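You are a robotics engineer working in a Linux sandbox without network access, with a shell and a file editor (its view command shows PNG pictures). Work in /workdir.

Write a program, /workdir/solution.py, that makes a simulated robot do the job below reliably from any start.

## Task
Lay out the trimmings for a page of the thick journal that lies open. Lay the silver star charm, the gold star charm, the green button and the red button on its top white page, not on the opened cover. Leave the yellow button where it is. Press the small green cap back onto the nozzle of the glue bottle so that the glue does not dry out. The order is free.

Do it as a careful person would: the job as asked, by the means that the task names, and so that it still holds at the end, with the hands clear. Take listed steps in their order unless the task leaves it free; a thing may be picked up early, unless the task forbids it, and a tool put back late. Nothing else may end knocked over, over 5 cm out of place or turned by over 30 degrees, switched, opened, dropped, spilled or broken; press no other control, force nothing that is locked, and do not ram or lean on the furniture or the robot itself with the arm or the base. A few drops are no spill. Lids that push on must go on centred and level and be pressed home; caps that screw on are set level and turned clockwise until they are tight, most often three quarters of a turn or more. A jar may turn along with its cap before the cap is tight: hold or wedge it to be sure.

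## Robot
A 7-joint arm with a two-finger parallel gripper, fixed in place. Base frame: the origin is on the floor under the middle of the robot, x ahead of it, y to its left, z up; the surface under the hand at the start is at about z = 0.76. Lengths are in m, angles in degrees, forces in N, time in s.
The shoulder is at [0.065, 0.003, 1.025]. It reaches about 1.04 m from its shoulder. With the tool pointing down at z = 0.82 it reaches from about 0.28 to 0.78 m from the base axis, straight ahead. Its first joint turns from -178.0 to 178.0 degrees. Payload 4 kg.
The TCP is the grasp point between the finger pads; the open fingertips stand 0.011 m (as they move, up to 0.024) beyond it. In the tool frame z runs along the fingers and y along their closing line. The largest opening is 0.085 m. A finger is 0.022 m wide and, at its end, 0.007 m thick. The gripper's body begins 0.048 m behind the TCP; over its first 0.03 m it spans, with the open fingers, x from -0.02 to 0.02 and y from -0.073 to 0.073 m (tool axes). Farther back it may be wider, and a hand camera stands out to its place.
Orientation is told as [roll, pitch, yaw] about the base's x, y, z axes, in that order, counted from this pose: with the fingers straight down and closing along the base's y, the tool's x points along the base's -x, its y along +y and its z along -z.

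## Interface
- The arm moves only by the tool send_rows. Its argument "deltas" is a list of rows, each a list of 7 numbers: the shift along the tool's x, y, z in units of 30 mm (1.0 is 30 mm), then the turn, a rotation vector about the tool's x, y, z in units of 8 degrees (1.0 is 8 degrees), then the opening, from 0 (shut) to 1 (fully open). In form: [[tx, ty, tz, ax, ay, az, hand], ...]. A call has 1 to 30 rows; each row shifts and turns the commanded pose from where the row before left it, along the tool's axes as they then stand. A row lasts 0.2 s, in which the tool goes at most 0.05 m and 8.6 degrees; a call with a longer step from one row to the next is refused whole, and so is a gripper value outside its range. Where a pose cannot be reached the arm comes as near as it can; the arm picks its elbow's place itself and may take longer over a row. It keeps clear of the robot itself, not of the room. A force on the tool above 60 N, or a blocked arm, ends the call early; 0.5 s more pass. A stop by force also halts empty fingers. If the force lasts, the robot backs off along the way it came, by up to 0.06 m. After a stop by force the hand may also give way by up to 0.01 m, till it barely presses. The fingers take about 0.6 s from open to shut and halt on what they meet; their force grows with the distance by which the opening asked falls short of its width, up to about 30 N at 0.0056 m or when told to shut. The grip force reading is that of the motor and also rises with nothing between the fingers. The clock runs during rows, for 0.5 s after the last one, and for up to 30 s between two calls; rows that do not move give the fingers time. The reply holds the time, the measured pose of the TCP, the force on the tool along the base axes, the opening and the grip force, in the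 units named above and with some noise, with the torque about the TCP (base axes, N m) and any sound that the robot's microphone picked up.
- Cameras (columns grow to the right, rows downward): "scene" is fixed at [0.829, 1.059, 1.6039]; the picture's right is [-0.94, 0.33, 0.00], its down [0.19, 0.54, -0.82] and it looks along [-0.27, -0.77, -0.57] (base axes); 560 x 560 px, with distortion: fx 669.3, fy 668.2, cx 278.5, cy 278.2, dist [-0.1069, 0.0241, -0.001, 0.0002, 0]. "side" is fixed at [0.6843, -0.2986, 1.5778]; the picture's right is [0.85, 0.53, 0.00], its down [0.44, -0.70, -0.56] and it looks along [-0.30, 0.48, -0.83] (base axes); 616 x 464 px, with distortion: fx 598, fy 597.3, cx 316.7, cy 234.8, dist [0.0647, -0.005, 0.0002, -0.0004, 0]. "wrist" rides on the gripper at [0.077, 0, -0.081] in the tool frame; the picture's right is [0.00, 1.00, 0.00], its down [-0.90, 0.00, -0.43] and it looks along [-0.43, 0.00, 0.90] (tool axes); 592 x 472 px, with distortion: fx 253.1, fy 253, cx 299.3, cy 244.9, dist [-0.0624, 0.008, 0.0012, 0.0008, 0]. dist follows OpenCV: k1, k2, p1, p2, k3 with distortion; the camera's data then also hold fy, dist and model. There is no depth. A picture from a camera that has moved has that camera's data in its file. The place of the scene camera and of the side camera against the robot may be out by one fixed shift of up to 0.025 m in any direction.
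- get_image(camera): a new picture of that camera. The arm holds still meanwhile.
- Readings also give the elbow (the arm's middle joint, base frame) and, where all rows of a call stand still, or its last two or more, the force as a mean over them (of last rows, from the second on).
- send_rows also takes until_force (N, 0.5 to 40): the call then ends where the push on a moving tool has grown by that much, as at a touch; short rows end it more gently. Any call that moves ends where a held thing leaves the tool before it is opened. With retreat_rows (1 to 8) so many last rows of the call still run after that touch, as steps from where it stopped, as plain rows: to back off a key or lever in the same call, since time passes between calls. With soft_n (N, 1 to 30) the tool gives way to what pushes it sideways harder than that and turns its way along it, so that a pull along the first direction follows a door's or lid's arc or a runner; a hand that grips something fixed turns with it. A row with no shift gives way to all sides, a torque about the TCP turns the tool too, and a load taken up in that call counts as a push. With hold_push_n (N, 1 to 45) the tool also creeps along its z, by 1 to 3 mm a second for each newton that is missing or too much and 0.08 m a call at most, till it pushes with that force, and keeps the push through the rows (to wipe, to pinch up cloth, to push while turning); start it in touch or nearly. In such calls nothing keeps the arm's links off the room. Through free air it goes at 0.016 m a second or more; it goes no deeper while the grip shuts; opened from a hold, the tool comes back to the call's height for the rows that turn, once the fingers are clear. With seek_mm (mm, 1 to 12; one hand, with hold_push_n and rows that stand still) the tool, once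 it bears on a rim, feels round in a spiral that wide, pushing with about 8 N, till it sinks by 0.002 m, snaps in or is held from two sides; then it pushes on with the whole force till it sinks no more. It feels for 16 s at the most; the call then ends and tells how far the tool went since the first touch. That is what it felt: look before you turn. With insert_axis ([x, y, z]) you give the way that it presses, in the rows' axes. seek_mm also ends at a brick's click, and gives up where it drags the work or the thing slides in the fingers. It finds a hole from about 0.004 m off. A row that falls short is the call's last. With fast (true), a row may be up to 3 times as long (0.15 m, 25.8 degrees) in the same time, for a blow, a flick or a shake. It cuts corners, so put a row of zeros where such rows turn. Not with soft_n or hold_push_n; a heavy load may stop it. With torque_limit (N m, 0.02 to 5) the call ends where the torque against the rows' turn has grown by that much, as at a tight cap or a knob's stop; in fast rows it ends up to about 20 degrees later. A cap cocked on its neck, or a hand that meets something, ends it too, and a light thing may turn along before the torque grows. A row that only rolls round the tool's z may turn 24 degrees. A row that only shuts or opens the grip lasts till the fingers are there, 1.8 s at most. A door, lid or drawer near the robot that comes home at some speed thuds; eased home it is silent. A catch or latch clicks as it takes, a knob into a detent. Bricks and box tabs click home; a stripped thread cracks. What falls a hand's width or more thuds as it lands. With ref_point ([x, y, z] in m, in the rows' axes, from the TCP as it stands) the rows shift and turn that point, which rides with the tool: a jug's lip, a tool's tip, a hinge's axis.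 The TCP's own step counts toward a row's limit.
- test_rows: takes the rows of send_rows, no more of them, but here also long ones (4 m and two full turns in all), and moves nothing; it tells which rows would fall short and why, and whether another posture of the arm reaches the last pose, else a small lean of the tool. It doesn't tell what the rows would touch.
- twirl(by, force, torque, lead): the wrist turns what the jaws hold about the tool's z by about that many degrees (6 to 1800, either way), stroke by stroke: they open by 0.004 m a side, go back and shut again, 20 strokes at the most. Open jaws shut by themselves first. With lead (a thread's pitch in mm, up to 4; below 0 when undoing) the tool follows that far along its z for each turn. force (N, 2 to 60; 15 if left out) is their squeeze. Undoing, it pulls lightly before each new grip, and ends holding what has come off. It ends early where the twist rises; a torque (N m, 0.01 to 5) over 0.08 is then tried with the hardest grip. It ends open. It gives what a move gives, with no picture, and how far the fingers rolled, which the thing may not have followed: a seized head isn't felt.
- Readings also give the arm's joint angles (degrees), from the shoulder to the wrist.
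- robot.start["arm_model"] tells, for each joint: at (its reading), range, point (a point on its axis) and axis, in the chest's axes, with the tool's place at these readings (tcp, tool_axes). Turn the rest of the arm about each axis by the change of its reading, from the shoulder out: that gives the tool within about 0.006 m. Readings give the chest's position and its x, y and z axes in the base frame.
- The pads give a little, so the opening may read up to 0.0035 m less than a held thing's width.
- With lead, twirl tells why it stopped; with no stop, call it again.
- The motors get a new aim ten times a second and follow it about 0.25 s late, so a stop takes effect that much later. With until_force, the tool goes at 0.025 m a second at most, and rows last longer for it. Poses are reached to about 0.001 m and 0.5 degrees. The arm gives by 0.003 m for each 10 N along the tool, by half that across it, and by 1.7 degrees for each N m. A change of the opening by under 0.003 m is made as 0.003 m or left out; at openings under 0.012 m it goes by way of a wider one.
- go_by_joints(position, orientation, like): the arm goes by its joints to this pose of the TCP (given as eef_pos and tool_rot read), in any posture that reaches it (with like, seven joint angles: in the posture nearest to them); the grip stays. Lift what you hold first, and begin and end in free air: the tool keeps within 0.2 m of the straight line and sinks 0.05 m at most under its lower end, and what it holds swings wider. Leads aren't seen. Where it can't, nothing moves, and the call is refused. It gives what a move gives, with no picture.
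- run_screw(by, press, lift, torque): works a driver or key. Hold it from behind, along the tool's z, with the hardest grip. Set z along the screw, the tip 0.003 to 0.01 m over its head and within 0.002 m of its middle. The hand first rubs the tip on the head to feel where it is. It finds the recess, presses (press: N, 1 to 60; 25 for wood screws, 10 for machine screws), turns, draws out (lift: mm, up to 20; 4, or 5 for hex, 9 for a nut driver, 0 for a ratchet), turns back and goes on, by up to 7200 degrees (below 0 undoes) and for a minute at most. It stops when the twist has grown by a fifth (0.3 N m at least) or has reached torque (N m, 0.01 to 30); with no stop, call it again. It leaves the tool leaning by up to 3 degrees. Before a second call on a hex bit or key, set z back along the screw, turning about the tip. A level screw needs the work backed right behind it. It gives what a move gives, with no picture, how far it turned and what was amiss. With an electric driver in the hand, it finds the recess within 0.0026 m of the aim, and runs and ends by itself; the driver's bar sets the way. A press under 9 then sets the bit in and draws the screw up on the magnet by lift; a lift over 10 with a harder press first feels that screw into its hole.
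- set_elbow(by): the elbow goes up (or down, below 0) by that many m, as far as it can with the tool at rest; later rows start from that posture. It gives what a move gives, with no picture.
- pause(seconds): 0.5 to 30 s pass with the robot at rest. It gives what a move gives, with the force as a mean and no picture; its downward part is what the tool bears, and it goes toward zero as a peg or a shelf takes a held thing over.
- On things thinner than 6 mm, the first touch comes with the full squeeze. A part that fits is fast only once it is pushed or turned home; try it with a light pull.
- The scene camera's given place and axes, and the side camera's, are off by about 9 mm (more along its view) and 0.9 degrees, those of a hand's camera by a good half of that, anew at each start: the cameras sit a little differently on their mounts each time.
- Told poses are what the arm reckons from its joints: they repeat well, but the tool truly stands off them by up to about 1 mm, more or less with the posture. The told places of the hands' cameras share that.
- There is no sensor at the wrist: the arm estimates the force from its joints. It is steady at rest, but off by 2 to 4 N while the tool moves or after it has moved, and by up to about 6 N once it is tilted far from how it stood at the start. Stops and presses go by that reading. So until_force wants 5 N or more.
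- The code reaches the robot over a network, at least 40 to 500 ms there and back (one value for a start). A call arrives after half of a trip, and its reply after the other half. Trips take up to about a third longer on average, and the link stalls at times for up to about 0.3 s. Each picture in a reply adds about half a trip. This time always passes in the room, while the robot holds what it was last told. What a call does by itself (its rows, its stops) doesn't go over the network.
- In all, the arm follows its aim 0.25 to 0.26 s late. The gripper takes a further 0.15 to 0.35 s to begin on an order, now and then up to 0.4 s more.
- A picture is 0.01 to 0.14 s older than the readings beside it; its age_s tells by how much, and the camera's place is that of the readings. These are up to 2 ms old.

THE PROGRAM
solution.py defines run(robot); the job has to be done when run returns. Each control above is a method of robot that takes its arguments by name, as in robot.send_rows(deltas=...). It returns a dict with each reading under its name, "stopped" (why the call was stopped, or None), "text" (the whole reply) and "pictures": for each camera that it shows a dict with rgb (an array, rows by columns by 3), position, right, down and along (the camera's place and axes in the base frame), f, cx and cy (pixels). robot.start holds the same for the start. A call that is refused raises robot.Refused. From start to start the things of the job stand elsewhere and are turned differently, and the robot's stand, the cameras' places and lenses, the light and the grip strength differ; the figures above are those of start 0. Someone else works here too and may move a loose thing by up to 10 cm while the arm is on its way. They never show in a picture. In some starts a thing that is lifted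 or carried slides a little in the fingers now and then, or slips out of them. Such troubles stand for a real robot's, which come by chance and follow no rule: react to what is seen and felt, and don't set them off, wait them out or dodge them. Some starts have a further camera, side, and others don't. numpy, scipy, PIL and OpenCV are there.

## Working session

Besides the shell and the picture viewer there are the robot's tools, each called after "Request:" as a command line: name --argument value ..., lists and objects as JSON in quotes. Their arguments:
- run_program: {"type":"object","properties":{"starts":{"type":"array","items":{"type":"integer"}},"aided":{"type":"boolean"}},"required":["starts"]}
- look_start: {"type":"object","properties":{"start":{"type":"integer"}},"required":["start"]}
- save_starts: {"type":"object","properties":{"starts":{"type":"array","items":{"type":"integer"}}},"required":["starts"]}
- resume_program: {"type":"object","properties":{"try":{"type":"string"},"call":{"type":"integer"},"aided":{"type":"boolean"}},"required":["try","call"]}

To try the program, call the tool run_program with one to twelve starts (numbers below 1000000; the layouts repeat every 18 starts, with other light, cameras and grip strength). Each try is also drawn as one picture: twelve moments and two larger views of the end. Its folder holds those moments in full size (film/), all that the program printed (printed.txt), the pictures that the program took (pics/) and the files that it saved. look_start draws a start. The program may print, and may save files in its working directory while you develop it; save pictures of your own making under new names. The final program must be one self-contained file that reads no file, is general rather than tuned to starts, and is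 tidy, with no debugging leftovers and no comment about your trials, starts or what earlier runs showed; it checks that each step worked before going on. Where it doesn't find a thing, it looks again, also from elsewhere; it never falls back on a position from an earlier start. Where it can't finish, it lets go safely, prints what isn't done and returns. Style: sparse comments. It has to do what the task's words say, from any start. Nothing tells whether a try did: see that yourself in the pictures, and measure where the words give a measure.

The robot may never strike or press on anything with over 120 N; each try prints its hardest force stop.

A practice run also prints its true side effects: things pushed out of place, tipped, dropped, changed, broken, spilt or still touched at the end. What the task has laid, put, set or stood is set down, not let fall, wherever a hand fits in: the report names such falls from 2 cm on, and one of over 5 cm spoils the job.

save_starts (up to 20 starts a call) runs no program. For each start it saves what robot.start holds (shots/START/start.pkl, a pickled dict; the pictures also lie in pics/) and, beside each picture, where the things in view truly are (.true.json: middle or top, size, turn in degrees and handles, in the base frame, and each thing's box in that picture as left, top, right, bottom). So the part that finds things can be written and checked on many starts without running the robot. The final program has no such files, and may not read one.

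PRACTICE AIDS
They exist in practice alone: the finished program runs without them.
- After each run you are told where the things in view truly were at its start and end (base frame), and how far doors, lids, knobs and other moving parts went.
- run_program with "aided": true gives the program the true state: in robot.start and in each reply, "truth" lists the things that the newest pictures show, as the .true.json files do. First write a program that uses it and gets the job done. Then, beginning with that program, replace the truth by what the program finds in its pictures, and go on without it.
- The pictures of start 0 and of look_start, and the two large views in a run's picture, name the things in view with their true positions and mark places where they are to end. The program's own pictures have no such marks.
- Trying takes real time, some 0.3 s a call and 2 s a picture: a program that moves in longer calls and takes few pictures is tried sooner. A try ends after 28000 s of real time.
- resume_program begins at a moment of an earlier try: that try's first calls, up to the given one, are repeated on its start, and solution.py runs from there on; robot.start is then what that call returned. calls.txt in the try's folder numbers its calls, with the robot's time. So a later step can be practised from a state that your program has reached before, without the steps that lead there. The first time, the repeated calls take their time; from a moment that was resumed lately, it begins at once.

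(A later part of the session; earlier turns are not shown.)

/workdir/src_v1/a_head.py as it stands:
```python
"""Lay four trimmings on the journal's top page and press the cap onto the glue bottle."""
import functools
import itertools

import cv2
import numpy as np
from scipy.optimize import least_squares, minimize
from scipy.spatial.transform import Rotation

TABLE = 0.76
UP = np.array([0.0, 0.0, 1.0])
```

```bash
cd /workdir && cat src/a_head.py src/b_view.py src/c_flat.py
```

```text
"""Lay four trimmings on the journal's top page and press the cap onto the glue bottle."""
import collections
import contextlib
import functools
import itertools

import cv2
import numpy as np
from scipy.optimize import least_squares, minimize
from scipy.spatial.transform import Rotation

TABLE = 0.76
UP = np.array([0.0, 0.0, 1.0])


# ---------------------------------------------------------------- pictures

class View:
    """One picture with its camera; `mount` is the shared correction of that camera's place."""

    def __init__(self, picture, mount, tool=None, width=0.085):
        self.rgb = np.ascontiguousarray(picture["rgb"][:, :, :3], np.uint8)
        self.told_at = np.array(picture["position"], float)
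        axes = np.array([picture["right"], picture["down"], picture["along"]], float).T
        self.told_axes = Rotation.from_matrix(axes).as_matrix()
        self.focal = np.array([picture["f"], picture.get("fy", picture["f"])], float)
        self.middle = np.array([picture["cx"], picture["cy"]], float)
        self.dist = np.array(picture.get("dist", np.zeros(5)), float)
        self.tool, self.width, self.blobs = tool, width, None
        self.remount(mount)

    def remount(self, mount):
        self.at = self.told_at + self.told_axes @ mount[:3]
        self.axes = self.told_axes @ Rotation.from_rotvec(mount[3:]).as_matrix()
        self._free = None

    def project(self, points):
        local = (np.asarray(points, float) - self.at) @ self.axes
        depth = np.maximum(local[..., 2], 1e-6)
        x, y = np.clip(local[..., 0] / depth, -2, 2), np.clip(local[..., 1] / depth, -2, 2)
        k1, k2, p1, p2, k3 = self.dist
        r2 = x * x + y * y
        gain = 1 + r2 * (k1 + r2 * (k2 + r2 * k3))
        bent = np.stack([x * gain + 2 * p1 * x * y + p2 * (r2 + 2 * x * x),
                         y * gain + p1 * (r2 + 2 * y * y) + 2 * p2 * x * y], -1)
        return np.where(local[..., 2:] > 0.01, bent * self.focal + self.middle, -1e4)

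    def local_rays(self, pixels):
        flat = (np.asarray(pixels, float).reshape(-1, 1, 2) - self.middle) / self.focal
        flat = cv2.undistortPointsIter(flat, np.eye(3), self.dist, None, None, (3, 30, 1e-9))
        return unit(np.c_[flat.reshape(-1, 2), np.ones(len(flat))])

    def on_level(self, pixels, z):
        rays = self.local_rays(pixels) @ self.axes.T
        return self.at + rays * ((z - self.at[2]) / np.minimum(rays[:, 2], -1e-3))[:, None]

    @property
    def free(self):
        """Where the picture is not covered by the hand."""
        if self._free is None:
            self._free = np.ones(self.rgb.shape[:2], np.uint8)
            if self.tool is not None:
                place, axes = self.tool
                for corners in finger_boxes(self.width):
                    pixels = self.project(place + corners[corners[:, 2] > -0.2] @ axes.T)
                    cv2.fillConvexPoly(self._free, cv2.convexHull(pixels.round().astype(np.int32)), 0)
                self._free = cv2.erode(self._free, np.ones((5, 5), np.uint8))
        return self._free

    def sample(self, points, image=None):
        """The picture's values at a grid of points in space, and which of them are seen."""
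        pixels = self.project(points).astype(np.float32)
        values = cv2.remap(self.rgb if image is None else image, pixels, None, cv2.INTER_LINEAR,
                           borderMode=cv2.BORDER_REPLICATE)
        return values, cv2.remap(self.free, pixels, None, cv2.INTER_NEAREST) > 0


def unit(v):
    return v / np.linalg.norm(v, axis=-1, keepdims=True)


def box(xs, ys, zs):
    return np.array(list(itertools.product(xs, ys, zs)), float)


def tip_reach(width):
    """How far the fingertips stand beyond the TCP."""
    return float(np.interp(width, [0.02, 0.034, 0.051, 0.07, 0.085], [0.024, 0.0231, 0.0208, 0.0165, 0.011]))


def finger_boxes(width):
    """Convex pieces that enclose the fingers and their links, in the tool frame."""
    tip, half = tip_reach(width), width / 2
    pieces = [box((-0.03, 0.03), (-0.04, 0.04), (-0.075, -0.06))]
    for side in (-1, 1):
        pad = box((-0.011, 0.011), (half, half + 0.0075), (tip, tip - 0.038))
        back = np.r_[box((-0.008, 0.008), (half + 0.007, half + 0.013), (tip - 0.008,)),
                     box((-0.014, 0.014), (half, half + 0.021), (tip - 0.04,))]
        links = np.r_[box((-0.02, 0.02), (half + 0.001, half + 0.023), (tip - 0.04,)),
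                      box((-0.02, 0.02), (half - 0.001,), (tip - 0.052,)),
                      box((-0.02, 0.02), (0.006, 0.058 + half * 0.35), (-0.05, -0.07))]
        pieces += [p * (1, side, 1) for p in (pad, back, links)]
    return pieces


def level_grid(low, high, z, step):
    """Points of a level rectangle; rows run along y and columns along x."""
    x, y = np.meshgrid(np.arange(low[0], high[0] + step / 2, step), np.arange(low[1], high[1] + step / 2, step))
    return np.dstack([x, y, np.full_like(x, z)])


def calibrate(views):
    """The wrist camera's mount, from making the rays to matched features meet."""
    sift = cv2.SIFT_create(900, contrastThreshold=0.02)
    features = []
    for view in views:
        mask = cv2.erode(view.free, np.ones((15, 15), np.uint8))
        keys, marks = sift.detectAndCompute(cv2.cvtColor(view.rgb, cv2.COLOR_RGB2GRAY), mask)
        if len(keys) > 10:
            # SIFT's doubled first octave shifts its points by a quarter pixel.
            features.append((view, view.local_rays(cv2.KeyPoint_convert(keys) - 0.25), marks))
    pairs = []
    for (a, rays_a, marks_a), (b, rays_b, marks_b) in itertools.combinations(features, 2):
        if not 0.05 < np.linalg.norm(a.at - b.at) < 0.45:
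            continue
        found = [(m.queryIdx, m.trainIdx) for m, n in cv2.BFMatcher().knnMatch(marks_a, marks_b, k=2)
                 if m.distance < 0.75 * n.distance]
        if len(found) >= 10:
            i, j = np.array(found).T
            pairs.append((a, b, rays_a[i], rays_b[j]))

    def misses(mount, pair):
        a, b, rays_a, rays_b = pair
        turn = Rotation.from_rotvec(mount[3:]).as_matrix()
        u, v = rays_a @ (a.told_axes @ turn).T, rays_b @ (b.told_axes @ turn).T
        base = b.told_at - a.told_at + (b.told_axes - a.told_axes) @ mount[:3]
        across = np.cross(base, v)
        slope = np.hypot(np.linalg.norm(across, axis=1), np.linalg.norm(np.cross(base, u), axis=1))
        return (u * across).sum(1) / slope * a.focal[0]

    mount = np.zeros(6)
    for gate, scale in ((14, 3.0), (4, 1.0), (2, 0.5)):
        kept = [(a, b, u[good], v[good]) for a, b, u, v in pairs
                for good in [np.abs(misses(mount, (a, b, u, v))) < gate] if good.sum() >= 8]
        if len(kept) < 6:
            return None

        def residuals(m):
            soft = [scale * np.arctan(misses(m, p) / scale) * min(1, 40 / len(p[2])) ** 0.5 for p in kept]
            return np.concatenate(soft + [m[:3] / 0.008, m[3:] / 0.015])

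        mount = least_squares(residuals, mount, x_scale=0.002).x
    return mount


# ---------------------------------------------------------------- stars and buttons

WANTED = ("star", "star", "green button", "red button")
STAR_R, BUTTON_R, WINDOW_R, HALF_THICK = 0.012, 0.0108, 0.0155, 0.002


@functools.lru_cache(None)
def stencils(step):
    """A round window and the shapes within it: the button first, then the star at each turn."""
    n, fine = 2 * int(WINDOW_R / step) + 1, 8
    turns = np.arange(0, 72, 3 if step < 0.001 else 9)

    def drawn(radii, angles):
        canvas = np.zeros((n * fine, n * fine), np.uint8)
        corners = np.c_[radii * np.cos(angles), radii * np.sin(angles)] / step * fine + (n * fine - 1) / 2
        cv2.fillPoly(canvas, [(corners * 16).round().astype(np.int32)], 255, shift=4)
        return cv2.resize(canvas, (n, n), interpolation=cv2.INTER_AREA).astype(np.float32) / 255

    around, points = np.linspace(0, 2 * np.pi, 60, endpoint=False), np.radians(np.arange(10) * 36.0)
    shapes = [drawn(BUTTON_R, around)]
    shapes += [drawn(np.tile([STAR_R, STAR_R * 0.46], 5), points + np.radians(t)) for t in turns]
    return drawn(WINDOW_R, around), shapes, turns


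def tones(rgb, light=0.45):
    """Lab colours in which brightness counts for less than hue."""
    lab = cv2.cvtColor(np.float32(rgb) / 255, cv2.COLOR_RGB2Lab)
    return (lab - np.float32([70, 0, 0])) * np.float32([light, 1, 1])


def colour_name(rgb):
    r, g, b = np.asarray(rgb, float) + 4
    if r > 1.35 * g and g - b < 0.3 * (r - b):
        return "red"
    if g > 1.06 * r and g > 1.03 * b:
        return "green"
    return "yellow" if g > 1.2 * b and g - b > 0.6 * (r - b) else "other"


def fits_by_colour(rgb, seen, step):
    """For each shape and place, how much of the colours in the window the shape explains."""
    window, shapes, _ = stencils(step)
    image = tones(rgb)
    whole = cv2.filter2D(np.float32(seen), -1, window, borderType=cv2.BORDER_CONSTANT) > 0.93 * window.sum()
    spread = cv2.filter2D(image ** 2, -1, window) - cv2.filter2D(image, -1, window) ** 2 / window.sum()
    fits = []
    for shape in shapes:
        shape = cv2.GaussianBlur(shape, (0, 0), max(0.5, 0.0005 / step))
        shape -= (shape * window).sum() / window.sum()
        fits.append((cv2.filter2D(image, -1, shape * window) ** 2).sum(2) / (shape * shape * window).sum())
    return np.array(fits) * whole / (spread.sum(2) + 1.5 * window.sum())


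def edge_directions(image):
    """Per pixel, the edge's direction as a doubled-angle vector, and its energy."""
    gx, gy = (np.atleast_3d(cv2.Sobel(image, cv2.CV_32F, dx, 1 - dx, scale=0.125)) for dx in (1, 0))
    return np.dstack([(gx * gx - gy * gy).sum(2), (2 * gx * gy).sum(2)]), (gx * gx + gy * gy).sum(2)


def fits_by_outline(rgb, seen, step):
    """For each shape and place, how well the edges follow its outline; glare and backgrounds matter less here."""
    blur = min(0.8, 0.0005 / step)
    directions, energy = edge_directions(cv2.GaussianBlur(tones(rgb, 1.0), (0, 0), blur))
    directions *= (seen / (energy + 0.6 * step / 0.0004))[:, :, None]
    directions = np.pad(directions, [(len(stencils(step)[0]) // 2,)] * 2 + [(0,)])
    outlines = (edge_directions(cv2.GaussianBlur(shape, (0, 0), blur)) for shape in stencils(step)[1])
    return np.array([cv2.matchTemplate(directions, wanted / weight.sum(), cv2.TM_CCORR) for wanted, weight in outlines])


def find_flat(view, low, high, z, step, least, fitter):
    """Stars and buttons on a level, the best fit first."""
    window, shapes, turns = stencils(step)
    n = len(window) // 2
    grid = level_grid(np.subtract(low[:2], n * step), np.add(high[:2], n * step), z, step)
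    rgb, seen = view.sample(grid)
    if not seen[n:-n, n:-n].any():
        return []
    fits = fitter(rgb, seen, step)[:, n:-n, n:-n]
    best = fits.max(0)
    reach = 2 * int(0.008 / step) + 1
    found = []
    for row, col in np.argwhere((best >= least) & (best == cv2.dilate(best, np.ones((reach, reach))))):
        which, patch = int(fits[:, row, col].argmax()), rgb[row:row + 2 * n + 1, col:col + 2 * n + 1]
        inner, outer = patch[shapes[which] > 0.9], patch[(shapes[which] < 0.1) & (window > 0.5)]
        cells = np.argwhere(best >= 0.95 * best[row, col])
        middle = cells[np.abs(cells - (row, col)).max(1) * step < 0.002].mean(0)
        found.append(dict(kind="star" if which else colour_name(inner.mean(0)) + " button", turn=float(turns[which - 1]),
                          at=grid[n, n] + step * np.array([middle[1], middle[0], 0]), score=float(best[row, col]),
                          view=view, outer=outer.mean(0)))
    return sorted(found, key=lambda f: -f["score"])


def find_outline(view, kind, at, radius, least):
    """A star or button of that kind near a place, or None."""
    found = find_flat(view, at - radius, at + radius, at[2], 0.0004, least, fits_by_outline)
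    return next((f for f in found if f["kind"] == kind or kind != "star" and "other" in f["kind"]), None)


def meet(sightings, z):
    """The point nearest to the rays of the sightings; their level z holds where the rays don't tell."""
    normal, total = np.outer(UP, UP) * 1e-3, UP * z * 1e-3
    for seen in sightings:
        ray = unit(seen["at"] - seen["view"].at)
        across = (np.eye(3) - np.outer(ray, ray)) * (0.3 / np.linalg.norm(seen["at"] - seen["view"].at)) ** 2
        normal, total = normal + across, total + across @ seen["at"]
    return np.linalg.solve(normal, total)


def in_sight(view, at, radius=WINDOW_R, farthest=0.5):
    ring = at + radius * np.array([[[1, 0, 0], [-1, 0, 0], [0, 1, 0], [0, -1, 0], [0, 0, 0]]])
    return np.linalg.norm(view.at - at) < farthest and view.sample(ring)[1].all()


def weigh_flat(views, kind, at, fitter):
    """Place in space and mean score of a star or button that is thought to lie near `at`."""
    views = [v for v in views if in_sight(v, at)]
    for margin in (0.008, 0.003):
        sightings = []
        for view in views:
            sightings += [f for f in find_flat(view, at - margin, at + margin, at[2], 0.0006, 0.4, fitter) if f["kind"] == kind][:1]
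        if not sightings:
            return None
        at = meet(sightings, at[2])
    # One view in three may be spoilt by glare or by something in front.
    scores = sorted((f["score"] for f in sightings), reverse=True) + [0.0] * (len(views) - len(sightings))
    best = max(sightings, key=lambda f: f["score"])
    return dict(best, at=at, floor=at[2] - HALF_THICK, votes=len(sightings),
                score=float(np.mean(scores[:max(1, round(len(views) * 0.6))])))


def search_flat(views, low, high, levels):
    """All stars and buttons that several views agree on."""
    things = []
    for fitter, for_hint, for_star in ((fits_by_colour, 0.55, 0.66), (fits_by_outline, 0.3, 0.53)):
        for z in np.add(levels, HALF_THICK):
            hints, tried = [], [t["at"] for t in things]
            for view in views:
                near_low, near_high = np.maximum(low, view.at[:2] - 0.33), np.minimum(high, view.at[:2] + 0.33)
                if (near_low < near_high).all():
                    hints += find_flat(view, near_low, near_high, z, 0.0013, for_hint, fitter)
            for hint in sorted((f for f in hints if f["kind"] in WANTED + ("yellow button",)), key=lambda f: -f["score"]):
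                alike = [f["at"] for f in hints if f["kind"] == hint["kind"] and apart(f["at"], hint["at"]) < 0.008]
                if len(alike) < 2 or any(apart(hint["at"], at) < 0.012 for at in tried):
                    continue
                tried.append(hint["at"])
                thing = weigh_flat(views, hint["kind"], np.mean(alike, 0), fitter)
                if thing is None or thing["score"] < (for_star if thing["kind"] == "star" else 0.66):
                    continue
                printed_on_blue = thing["outer"][2] > 1.2 * thing["outer"][0]
                known = any(apart(thing["at"], t["at"]) < 0.012 for t in things)
                if abs(thing["at"][2] - z) < 0.016 and not printed_on_blue and not known:
                    things.append(thing)
    return things


def apart(a, b):
    return float(np.hypot(a[0] - b[0], a[1] - b[1]))
```

```bash
cd /workdir && cat src/d_solid.py src/e_page.py src/f_arm.py src/g_plan.py
```

```text
# ---------------------------------------------------------------- cap and bottle

# Outlines of turned parts as (radius, height over the foot).
CAP = ((0.0062, 0.0004), (0.004, 0.0205))
COLLAR = ((0.0125, 0.13), (0.0127, 0.1423), (0.0052, 0.147))
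CAPPED = COLLAR + ((0.004, 0.1735),)
ROUND = np.stack([f(np.radians(np.arange(0, 360, 15))) for f in (np.cos, np.sin)], 1)


def green_blobs(view):
    """Green patches of a picture, each with its reach in every direction of ROUND."""
    if view.blobs is not None:
        return view.blobs
    soft = cv2.GaussianBlur(np.float32(view.rgb), (0, 0), 0.7)
    r, g, b = np.moveaxis(soft, 2, 0)
    seeds = ((g - r) > 0.08 * (g + r + 25)) & (g > 0.9 * b) & (view.free > 0)
    # This is near zero on the green plastic in any shade, so an edge lies at half of what is behind it.
    pale = view.rgb[:, :, 0] - np.float32(0.6) * view.rgb[:, :, 1]
    behind = cv2.dilate(r - 0.6 * g, np.ones((7, 7), np.uint8))
    count, labels, stats, centres = cv2.connectedComponentsWithStats(np.uint8(seeds))
    open_space = cv2.erode(view.free, np.ones((5, 5), np.uint8), borderValue=0)
    view.blobs = []
    for label in range(1, count):
        left, top, wide, high, area = stats[label]
        if not 15 <= area <= 20000:
            continue
        left, top = max(left - 4, 0), max(top - 4, 0)
        window = np.s_[top:top + high + 8, left:left + wide + 8]
        own = np.uint8(labels[window] == label)
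        near = cv2.dilate(own, cv2.getStructuringElement(cv2.MORPH_ELLIPSE, (5, 5)))
        inside = np.where(near > 0, np.maximum(behind[window], 30) * 0.5 - pale[window], -20)
        inside = np.where(behind[window] < 30, own * 40.0 - 20, inside)
        fine = cv2.resize(np.float32(inside), None, fx=4, fy=4, interpolation=cv2.INTER_LINEAR)
        points = cv2.findNonZero(np.uint8(fine > 0))
        if points is None:
            continue
        hull = np.float32((cv2.convexHull(points)[:, 0] + 0.5) / 4 - 0.5 + (left, top))
        size = cv2.contourArea(hull)
        if size > 10 and (fine > 0).sum() / 16 > 0.6 * size:
            ends = hull[(hull @ ROUND.T).argmax(0)]
            col, row = np.clip(ends.round().astype(int), 0, np.array(labels.shape[::-1]) - 1).T
            view.blobs.append(dict(view=view, hull=hull, size=size, middle=ends.mean(0), reach=(ends * ROUND).sum(1),
                                   sure=open_space[row, col] > 0))
    return view.blobs


def turned_part(profile, foot, axis=UP):
    across = unit(np.cross(axis, [0.3, 0.1, 0.05]))
    ring = ROUND @ np.array([across, np.cross(axis, across)])
    return np.concatenate([foot + height * axis + radius * ring for radius, height in profile])


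def overlap(blob, points):
    outline = cv2.convexHull(np.float32(blob["view"].project(points)))
    common = cv2.intersectConvexConvex(outline, blob["hull"])[0]
    return common / (cv2.contourArea(outline) + blob["size"] - common)


def lying_axis(heading):
    slope = (CAP[0][0] - CAP[1][0]) / CAP[1][1]
    return unit(np.array([np.cos(heading), np.sin(heading), -slope]))


def weigh_solid(views, profile, middle, heading=None, firm=0.01):
    """Fit a turned part near `middle`: upright, or lying toward a heading. Its height holds to about `firm`."""
    half = (profile[0][1] + profile[-1][1]) / 2

    def posed(x):
        axis = UP if heading is None else lying_axis(x[3] * 100)
        return turned_part(profile, x[:3] - half * axis, axis)

    def residuals(x):
        points = posed(x)
        misses = [((b["view"].project(points) @ ROUND.T).max(0) - b["reach"]) for b in blobs]
        misses = [(m - np.median(m[b["sure"]]) * 0.7)[b["sure"]] for m, b in zip(misses, blobs)]
        return np.concatenate(misses + [[(x[2] - middle[2]) / firm * 0.7]])

    x = np.array(middle if heading is None else [*middle, heading / 100], float)
    views = [v for v in views if in_sight(v, x[:3], profile[0][0], 0.55)]
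    for least in (0.08, 0.45):
        blobs = []
        for view in views:
            spot = view.project(x[:3])
            near = [b for b in green_blobs(view) if np.linalg.norm(b["middle"] - spot) < 60 and b["sure"].sum() > 12]
            best = max(near, key=lambda b: overlap(b, posed(x)), default=None)
            if best is not None and overlap(best, posed(x)) > least:
                blobs.append(best)
        if not blobs:
            return None
        x = least_squares(residuals, x, x_scale=0.001, loss="soft_l1", f_scale=0.5, xtol=1e-5, max_nfev=30).x
    scores = sorted((overlap(b, posed(x)) for b in blobs), reverse=True) + [0.0] * (len(views) - len(blobs))
    return dict(at=x[:3], heading=None if heading is None else x[3] * 100, votes=len(blobs),
                score=float(np.mean(scores[:max(1, round(len(views) * 0.6))])))


def hints_of_solid(views, profile, z, low, high):
    """Places on a level at which green patches of about the part's size coincide."""
    half = (profile[0][1] + profile[-1][1]) / 2
    hints = []
    for view in views:
        for blob in green_blobs(view):
            at = view.on_level(blob["middle"], z)[0]
            if (low <= at[:2]).all() and (at[:2] <= high).all() and np.linalg.norm(at - view.at) < 0.55:
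                if overlap(blob, turned_part(profile, at - half * UP)) > 0.35:
                    hints.append(at)
    places = []
    for at in hints:
        if all(apart(at, p) > 0.008 for p in places):
            places.append(np.median([h for h in hints if apart(h, at) < 0.012], 0))
    return places


def find_bottle(views, profile, low, high):
    z = TABLE + (profile[0][1] + profile[-1][1]) / 2
    firm = 0.01 if len(views) > 1 else 0.0005
    found = [weigh_solid(views, profile, at, firm=firm) for at in hints_of_solid(views, profile, z, low, high)]
    found = [f for f in found if f and f["score"] > 0.8 and abs(f["at"][2] - z) < 0.008]
    return max(found, key=lambda f: f["score"] + 0.02 * f["votes"], default=None)


def weigh_cap(views, at, firm=0.01):
    """The cap near `at`, which is a point of the surface that it stands or lies on."""
    found = [weigh_solid(views, CAP, at + 0.0105 * UP, firm=firm)]
    if not found[0] or found[0]["score"] < 0.85:
        found += [weigh_solid(views, CAP, at + 0.005 * UP, h, firm) for h in np.radians([0, 60, 120, 180, 240, 300])]
    best = max(filter(None, found), key=lambda f: f["score"], default=None)
    if best and best["score"] > 0.75:
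        return dict(best, kind="cap", floor=best["at"][2] - (0.0105 if best["heading"] is None else 0.005))
    return None


def is_standing(thing):
    return thing["kind"] == "cap" and thing["heading"] is None


def search_cap(views, low, high, levels):
    found = [weigh_cap(views, at - 0.008 * UP) for z in levels for at in hints_of_solid(views, CAP, z + 0.008, low, high)]
    found = [f for f in found if f and f["votes"] >= min(2, len(views)) and TABLE - 0.006 < f["floor"] < 0.86]
    return sorted(found, key=lambda f: -f["score"])[:1]


# ---------------------------------------------------------------- table and journal

SPINE_Z, PAGE_Z = 0.825, 0.822
PAGE_HALF = np.array([0.056, 0.086])


def wood_colour(views):
    """The usual colour of the table in front of the robot."""
    grid = level_grid((0.3, -0.3), (0.52, 0.45), TABLE, 0.01)
    return np.median(np.concatenate([rgb[seen] for rgb, seen in (v.sample(grid) for v in views)]), 0)


def against_wood(rgb, wood):
    """Brightness, blueness and greenness as logarithms, all zero for the table's wood."""
    r, g, b = np.moveaxis(np.log((cv2.GaussianBlur(np.float32(rgb), (0, 0), 0.8) + 3) / (wood + 3)), -1, 0)
    return r, b - r, g - r - 0.45 * (b - r)


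def bare_table(views, wood, grid):
    """Where on a grid at table level any view shows plain wood."""
    bare = np.zeros(grid.shape[:2], bool)
    for view in views:
        rgb, seen = view.sample(grid)
        light, blue, green = against_wood(rgb, wood)
        near = np.linalg.norm(grid - view.at, axis=2) < 0.55
        bare |= seen & near & (light > -0.7) & (np.abs(blue + 0.02) < 0.14) & (np.abs(green) < 0.06)
    return bare


def page_frame(page):
    """Axes of the page on the level: from the spine to the free edge, and along the spine."""
    c, s = np.cos(page["turn"]), np.sin(page["turn"])
    return np.array([[c, s, 0.0], [-s, c, 0.0]])


def on_page(page, at, margin=0.0):
    return bool((np.abs(page_frame(page) @ (at - page["at"])) < PAGE_HALF - margin).all()) and at[2] > PAGE_Z - 0.012


def find_page(views, wood, low, high):
    """The white page, by the strip of kraft cover that adjoins it along the spine."""
    step = 0.002
    grid = level_grid(np.subtract(low, 0.16), np.add(high, 0.16), SPINE_Z, step)
    maps = np.zeros((*grid.shape[:2], 3), np.float32)
    for view in views:
        rgb, seen = view.sample(grid)
        light, blue, green = against_wood(rgb, wood)
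        kraft = np.clip(2 - np.abs(blue + 0.34) / 0.09, 0, 1) * (np.abs(green - 0.06) < 0.09) * (light > -0.7)
        white = np.clip((blue - 0.1) / 0.1, 0, 1) * (light > -0.35)
        slant = np.linalg.norm(grid - view.at, axis=2) / (view.at[2] - SPINE_Z)
        maps += np.dstack([kraft, white, np.ones_like(kraft)]) * (seen * (slant < 1.7) / slant ** 4)[:, :, None]
    known = maps[:, :, 2:] > 0
    maps = np.float32(np.dstack([maps[:, :, :2] / np.maximum(maps[:, :, 2:], 1e-6), known]))

    def patch(u, w):
        return box(np.arange(*u, 0.004), np.arange(w[0], w[1] + 0.001, 0.004), (0,))[:, :2]

    cover, sheet = patch((-0.1, -0.063), (-0.096, 0.096)), patch((-0.056, 0.04), (-0.08, 0.08))
    rim = np.r_[patch((-0.06, -0.05), (-0.08, 0.08)), patch((-0.1, -0.063), (0.1, 0.12)),
                patch((-0.1, -0.063), (-0.12, -0.1))]
    parts = ((cover, 0, 0.6), (sheet, 1, 0.4), (rim, 0, -0.6))

    def scores(poses):
        c, s = np.cos(poses[:, 2:]), np.sin(poses[:, 2:])
        total = 0
        for points, channel, weight in parts:
            x = poses[:, :1] + c * points[:, 0] - s * points[:, 1] - grid[0, 0, 0]
            y = poses[:, 1:2] + s * points[:, 0] + c * points[:, 1] - grid[0, 0, 1]
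            values = cv2.remap(maps, np.float32(x / step), np.float32(y / step), cv2.INTER_LINEAR).mean(1)
            total = total + weight * values[:, channel] / np.maximum(values[:, 2], 0.75)
        return total

    places = level_grid(low, high, 0, 0.012).reshape(-1, 3)
    places = places[cv2.remap(cv2.blur(maps[:, :, 1], (35, 35)), np.float32((places[None, :, :2] - grid[0, 0, :2]) / step),
                              None, cv2.INTER_NEAREST)[0] > 0.4]
    if not len(places):
        return None
    tries = [places + (0, 0, turn) for turn in np.radians(np.arange(0, 360, 10))]
    best = max((poses[scores(poses).argmax()] for poses in tries), key=lambda pose: scores(pose[None])[0])
    around = box(*[(-2, -1, 0, 1, 2)] * 3) * (1, 1, 15)
    for size in (0.004, 0.004, 0.002, 0.001):
        values = scores(best + around * size)
        best = best + size * around[values > values.max() - 0.004].mean(0)
    return dict(at=np.array([*best[:2], PAGE_Z]), turn=best[2], score=float(values.max()), raised=True)


# ---------------------------------------------------------------- arm

SHOULDER = np.array([0.06, 0.0, 1.025])
HAND_LENGTH, NEAREST, FARTHEST = 0.3095, 0.245, 0.718
HIGH, LOW, NEAR = 1.05, 0.98, 0.045


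class Trouble(Exception):
    """A step did not work out."""


def orientation(turn, lean):
    """Tool axes with the camera's side toward `turn` and the fingertips leaning that way by `lean`."""
    angles = np.stack([-np.asarray(lean), turn], -1)
    return Rotation.from_euler("yz", angles, degrees=True).as_matrix() @ np.diag([1.0, -1.0, -1.0])


def bearing(at):
    return float(np.degrees(np.arctan2(at[1] - SHOULDER[1], at[0] - SHOULDER[0])))


def wrapped(angle, period=360.0):
    return (angle + period / 2) % period - period / 2


def stretch(at, axes):
    """How far the wrist is from the shoulder."""
    return np.linalg.norm(at - HAND_LENGTH * axes[..., 2] - SHOULDER, axis=-1)


def hover_over(at, axes, z=HIGH):
    """The place at height z that is nearest to being over `at` and within reach."""
    wrist = np.array([at[0], at[1], z]) - HAND_LENGTH * axes[:, 2] - SHOULDER
    excess = np.hypot(*wrist[:2]) - np.sqrt(max((FARTHEST - 0.01) ** 2 - wrist[2] ** 2, 0.01))
    return np.array([*(at[:2] - max(excess, 0) * unit(wrist[:2])), z])


class Arm:
    def __init__(self, robot):
        self.robot, self.reading = robot, robot.start
        self.opening, self.holding = 0.0865, False
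        self.mount, self.turn, self.snapped = np.zeros(6), 0.0, False

    @property
    def at(self):
        return np.array(self.reading["eef_pos"], float)

    @property
    def axes(self):
        return Rotation.from_euler("xyz", self.reading["tool_rot"], degrees=True).as_matrix() @ np.diag([-1.0, 1.0, -1.0])

    @property
    def width(self):
        return self.reading["grip_width"]

    @property
    def lean(self):
        return np.degrees(np.arctan2(self.axes[2, 0], -self.axes[2, 2]))

    def rows(self, stops, step=0.045, swing=7.5):
        """Rows that lead along straight lines through stops of (place, turn, lean)."""
        rows, at, axes, angles = [], self.at, self.axes, np.array([self.turn, self.lean])
        for goal, *goal_angles in stops:
            change = goal_angles - angles
            count = int(max(np.linalg.norm(goal - at) / step, np.linalg.norm(change) / swing)) + 1
            for i in range(1, count + 1):
                ahead = orientation(*(angles + change * i / count))
                twist = Rotation.from_matrix(axes.T @ ahead).as_rotvec(degrees=True)
                rows.append([*map(float, np.r_[(goal - at) @ axes / count / 0.03, twist / 8]), self.opening / 0.0865])
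                axes = ahead
            at, angles = goal, angles + change
        return rows

    def send(self, rows, **options):
        for first in range(0, len(rows), 23):
            self.reading = self.robot.send_rows(deltas=rows[first:first + 23], **options)
            self.turn += wrapped(np.degrees(np.arctan2(self.axes[0, 1], -self.axes[1, 1])) - self.turn)
            self.snapped |= any(sound in self.reading["text"].partition("heard")[2] for sound in ("snap", "click"))
            if self.holding and self.width < 0.004:
                self.holding = False
                raise Trouble("it slipped from the fingers")
            if self.reading["stopped"]:
                return True
        return False

    def follow(self, stops, step):
        if self.send(self.rows(stops, step)) and np.linalg.norm(self.reading["force"]) > 20:
            raise Trouble("the hand met something")

    def move(self, goal, turn=None, lean=None, within=0.004, step=0.045):
        stop = (np.asarray(goal, float), self.turn if turn is None else turn, self.lean if lean is None else lean)
        for _ in range(3):
            self.follow([stop], step)
            miss = np.linalg.norm(self.at - stop[0]) + 0.001 * max(abs(self.turn - stop[1]) + abs(self.lean - stop[2]) - 1, 0)
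            if miss < within:
                return
        if miss > max(within, 0.004):
            raise Trouble("the arm fell short")

    def feel_down(self, goal, beyond, step=0.004):
        """Sink toward `goal` until something is touched; returns how far above it that was, or None."""
        for _ in range(3):
            before = self.at[2]
            if not self.send(self.rows([(goal - beyond * UP, self.turn, self.lean)], step), until_force=6):
                return None
            if self.at[2] < goal[2] + 0.003 or before - self.at[2] < 0.001:
                break
        return self.at[2] - goal[2]

    def grip(self, opening):
        self.opening, self.holding = opening, False
        self.send([[0.0] * 6 + [opening / 0.0865]] * 2)

    def unfold(self):
        """Take up a plain posture with the elbow up, from which rows reach the whole table."""
        at = np.array([0.5, 0.1, HIGH + 0.03])
        self.reading = self.robot.go_by_joints(position=at.tolist(), orientation=[0, 0, -180],
                                               like=[bearing(at), 20, 0, 85, 0, 75, -bearing(at)])
        self.turn = 0.0

    def look(self):
        picture = self.robot.get_image(camera="wrist")["pictures"]["wrist"]
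        return View(picture, self.mount, (self.at, self.axes), self.width)


# ---------------------------------------------------------------- choosing a way

STROKE = 0.03


@functools.lru_cache(None)
def hand_points(width):
    """Points of the hand's underside in the tool frame."""
    tip, half = tip_reach(width), width / 2

    def plate(x, y, z, step=0.009):
        return box(*(np.linspace(a, b, int((b - a) / step) + 2) for a, b in (x, y)), (z,))

    disc = plate((-0.04, 0.04), (0, 0.04), -0.065)
    disc[:, :2] *= np.minimum(1, 0.04 / np.maximum(np.hypot(disc[:, 0], disc[:, 1]), 1e-6))[:, None]
    points = np.concatenate([
        plate((-0.011, 0.011), (half, half + 0.0075), tip, 0.004),
        plate((-0.008, 0.008), (half + 0.007, half + 0.013), tip - 0.008),
        plate((-0.013, 0.013), (half, half + 0.017), tip - 0.024),
        plate((-0.02, 0.02), (half, half + 0.023), tip - 0.04),
        plate((-0.02, 0.02), (half + 0.02, half + 0.04), -0.035),
        plate((-0.02, 0.02), (0.04, 0.058 + 0.35 * half), -0.05), disc,
        plate((-0.058, -0.03), (0, 0.02), -0.085),
        plate((0.06, 0.104), (0, 0.022), -0.072, 0.015),
        plate((0.03, 0.085), (0, 0.049), -0.135, 0.015),
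        *(plate((-0.058, 0.05), (0, 0.045), z, 0.025) for z in (-0.14, -0.19, -0.25, -0.32))])
    return np.r_[points, points * (1, -1, 1)]


def gap_to_bottle(points, bottle):
    radius = np.interp(points[..., 2], [0.885, 0.9, 0.91, 0.915], [0.019, 0.014, 0.014, 0.007])
    beside = np.linalg.norm(points[..., :2] - bottle[:2], axis=-1) - radius
    return np.maximum(beside, points[..., 2] - 0.936).min(-1)


def gap_to_thing(points, thing):
    radius, height = (0.007, 0.021) if is_standing(thing) else (0.012, 0.013 if thing["kind"] == "cap" else 0.005)
    beside = np.linalg.norm(points[..., :2] - thing["at"][:2], axis=-1) - radius
    return np.maximum(beside, points[..., 2] - thing["floor"] - height).min(-1)


def journal_under(points, page):
    """The journal's greatest height under points, and how far outside its outline they are."""
    u, w = np.moveaxis((points - page["at"]) @ page_frame(page).T, -1, 0)
    top = np.interp(u, [-0.19, -0.06, 0.06], [0.818, 0.828, 0.858 if page["raised"] else 0.828])
    return top, np.maximum(np.abs(u + 0.052) - 0.13, np.abs(w) - 0.104)


def gap_to_journal(points, page):
    top, outside = journal_under(points, page)
    return np.maximum(outside, points[..., 2] - top).min(-1)


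def floor_normal(thing, page):
    """Straight up, except on the opened cover, which slopes away from the spine."""
    across = page_frame(page)[0]
    on_cover = thing["floor"] > TABLE + 0.025 and across @ (thing["at"] - page["at"]) < -0.07
    return unit(UP - 0.15 * on_cover * across)


def clutter_around(views, wood, thing):
    """A function that tells how far points are from whatever covers the table beside a thing."""
    step = 0.001
    grid = level_grid(thing["at"][:2] - 0.08, thing["at"][:2] + 0.08, TABLE + HALF_THICK, step)
    bare = cv2.morphologyEx(np.uint8(bare_table(views, wood, grid)), cv2.MORPH_OPEN, np.ones((7, 7), np.uint8))
    bare[np.linalg.norm(grid[:, :, :2] - thing["at"][:2], axis=2) < 0.014] = 1
    bare = cv2.morphologyEx(bare, cv2.MORPH_CLOSE, np.ones((5, 5), np.uint8))
    distance = (cv2.distanceTransform(bare, cv2.DIST_L2, 5) - cv2.distanceTransform(1 - bare, cv2.DIST_L2, 5)) * step

    def gap(points):
        cells = np.clip(((points[..., :2] - grid[0, 0, :2]) / step).round().astype(int), 0, len(grid) - 1)
        return np.maximum(distance[cells[..., 1], cells[..., 0]], points[..., 2] - TABLE - 0.014).min(-1)

    return gap


def ways_in(tips, width, turns, leans, shifts, bottle, obstacles, preference, aside=0.0):
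    """Poses that bring the fingers' lowest corner to the height of `tips`, around that place, the best first.

    `obstacles` are pairs of a gap function and the gap that is wanted. With `aside` the hand stands that far
    along its closing line, and has room for a stroke further on."""
    turn, lean, shift = box(turns, leans, shifts).T
    axes = orientation(turn, lean)
    ahead = np.c_[np.cos(np.radians(turn)), np.sin(np.radians(turn)), 0 * turn]
    goal = tips + shift[:, None] * ahead + aside * axes[:, :, 1] - tip_reach(width) * axes[:, :, 2]
    goal += 0.011 * np.abs(axes[:, 2:, 0]) * UP
    swept = [hand_points(width) + (0, np.sign(aside) * y, 0) for y in np.linspace(0, STROKE, 3 if aside else 1)]
    hand = np.einsum("nij,pj->npi", axes, np.concatenate(swept))
    cost = preference(turn, lean, shift) + np.maximum(np.abs(turn - bearing(tips)) - 120, 0) / 60
    usable = (stretch(goal, axes) > NEAREST) & (stretch(goal + NEAR * UP, axes) < FARTHEST)
    for gap, wanted in obstacles:
        cost += 3 * np.maximum(1 - gap(goal[:, None] + hand) / wanted, 0) ** 2
    gaps = np.ones(len(goal))
    if apart(bottle, tips) < 0.25:
        hover = np.array([hover_over(g, a) for g, a in zip(goal, axes)])
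        way = [goal] + [goal + NEAR * UP + part * (hover - goal - NEAR * UP) for part in (0.15, 0.3, 0.45)]
        gaps = np.min([gap_to_bottle(place[:, None] + hand, bottle) for place in way], 0)
        cost += 8 * np.maximum(1 - gaps / 0.016, 0) ** 2 + 0.3 * np.maximum(1 - gaps / 0.05, 0)
    return [dict(tips=tips, goal=goal[i], turn=turn[i], lean=lean[i], width=width, aside=aside, cost=cost[i])
            for i in np.argsort(cost) if usable[i] and gaps[i] > 0.003]


def path_through(poses, width, scene):
    """Stops along straight legs through poses of (x, y, turn, lean), just clear of what is beneath; and a cost."""
    legs = [np.linspace(a, b, int(np.linalg.norm((b - a) * (1, 1, 0.002, 0.002)) / 0.012) + 2) for a, b in zip(poses, poses[1:])]
    path, corners = np.concatenate(legs), np.cumsum([len(leg) for leg in legs]) - 1
    along = np.r_[0, np.cumsum(np.linalg.norm(np.diff(path, axis=0) * (1, 1, 0.001, 0.001), axis=1))]
    axes, places = orientation(path[:, 2], path[:, 3]), path[:, :3] * (1, 1, 0)
    hand = places[:, None] + np.einsum("nij,pj->npi", axes, hand_points(width))
    tips = hand[:, :, 2].min(1)
    top, outside = journal_under(hand, scene.page)
    z = (np.where(outside < 0.015, top + 0.012, TABLE + 0.035) - hand[:, :, 2]).max(1)
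    gaps = gap_to_bottle(hand + z[:, None, None] * UP, scene.bottle)
    # Less room than usual will do near an end that lies close beside the bottle.
    wanted = [gaps[i] - 0.002 + 0.15 * np.abs(along - along[i]) for i in (0, -1) if gaps[i] > 0.003]
    z = np.where(gaps < np.min(wanted + [np.full_like(z, 0.025)], 0), TABLE + 0.2 - tips, z)
    z = (z - 1.6 * np.abs(along[:, None] - along)).max(1)
    places[:, 2] = z
    reach = stretch(places, axes)
    top, outside = journal_under(places, scene.page)
    fall = z + tips - np.where(outside < -0.01, top, TABLE)
    lengths = np.hypot(np.diff(along), np.diff(z))
    cost = lengths @ (1 + 5 * (fall[1:] > 0.045) + 20 * (places[1:, 0] < scene.edge - 0.01))
    cost += 10 * (reach.min() < NEAREST or reach.max() > FARTHEST)
    bends = cv2.approxPolyDP(np.float32(np.c_[np.arange(len(z)) * 0.012, z]), 0.003, False)[:, 0, 0] / 0.012
    return [(places[i], *path[i, 2:]) for i in np.unique(np.r_[0, corners, bends.round()].astype(int))], cost


def low_path(start, end, width, scene):
    """The way to carry a thing on which it has least far to fall."""
    rings = [centre[:2] + radius * ROUND[::2] for centre, radius in ((start, 0.07), (scene.bottle, 0.15), (end, 0.17))]
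    found = []
    for detours in ([[]] + [[place] for ring in rings for place in ring], itertools.product(*rings[:2])):
        for places in detours:
            length = np.linalg.norm(np.diff([start[:2], *places, end[:2]], axis=0), axis=1).sum()
            for angles in (start[2:], end[2:]) if length < apart(start, end) + 0.25 else ():
                found.append(path_through([start, *(np.r_[place, angles] for place in places), end], width, scene))
        stops, cost = min(found, key=lambda path: path[1])
        if cost < apart(start, end) + 0.9 or apart(end, scene.bottle) < 0.05:
            break
    return stops
```

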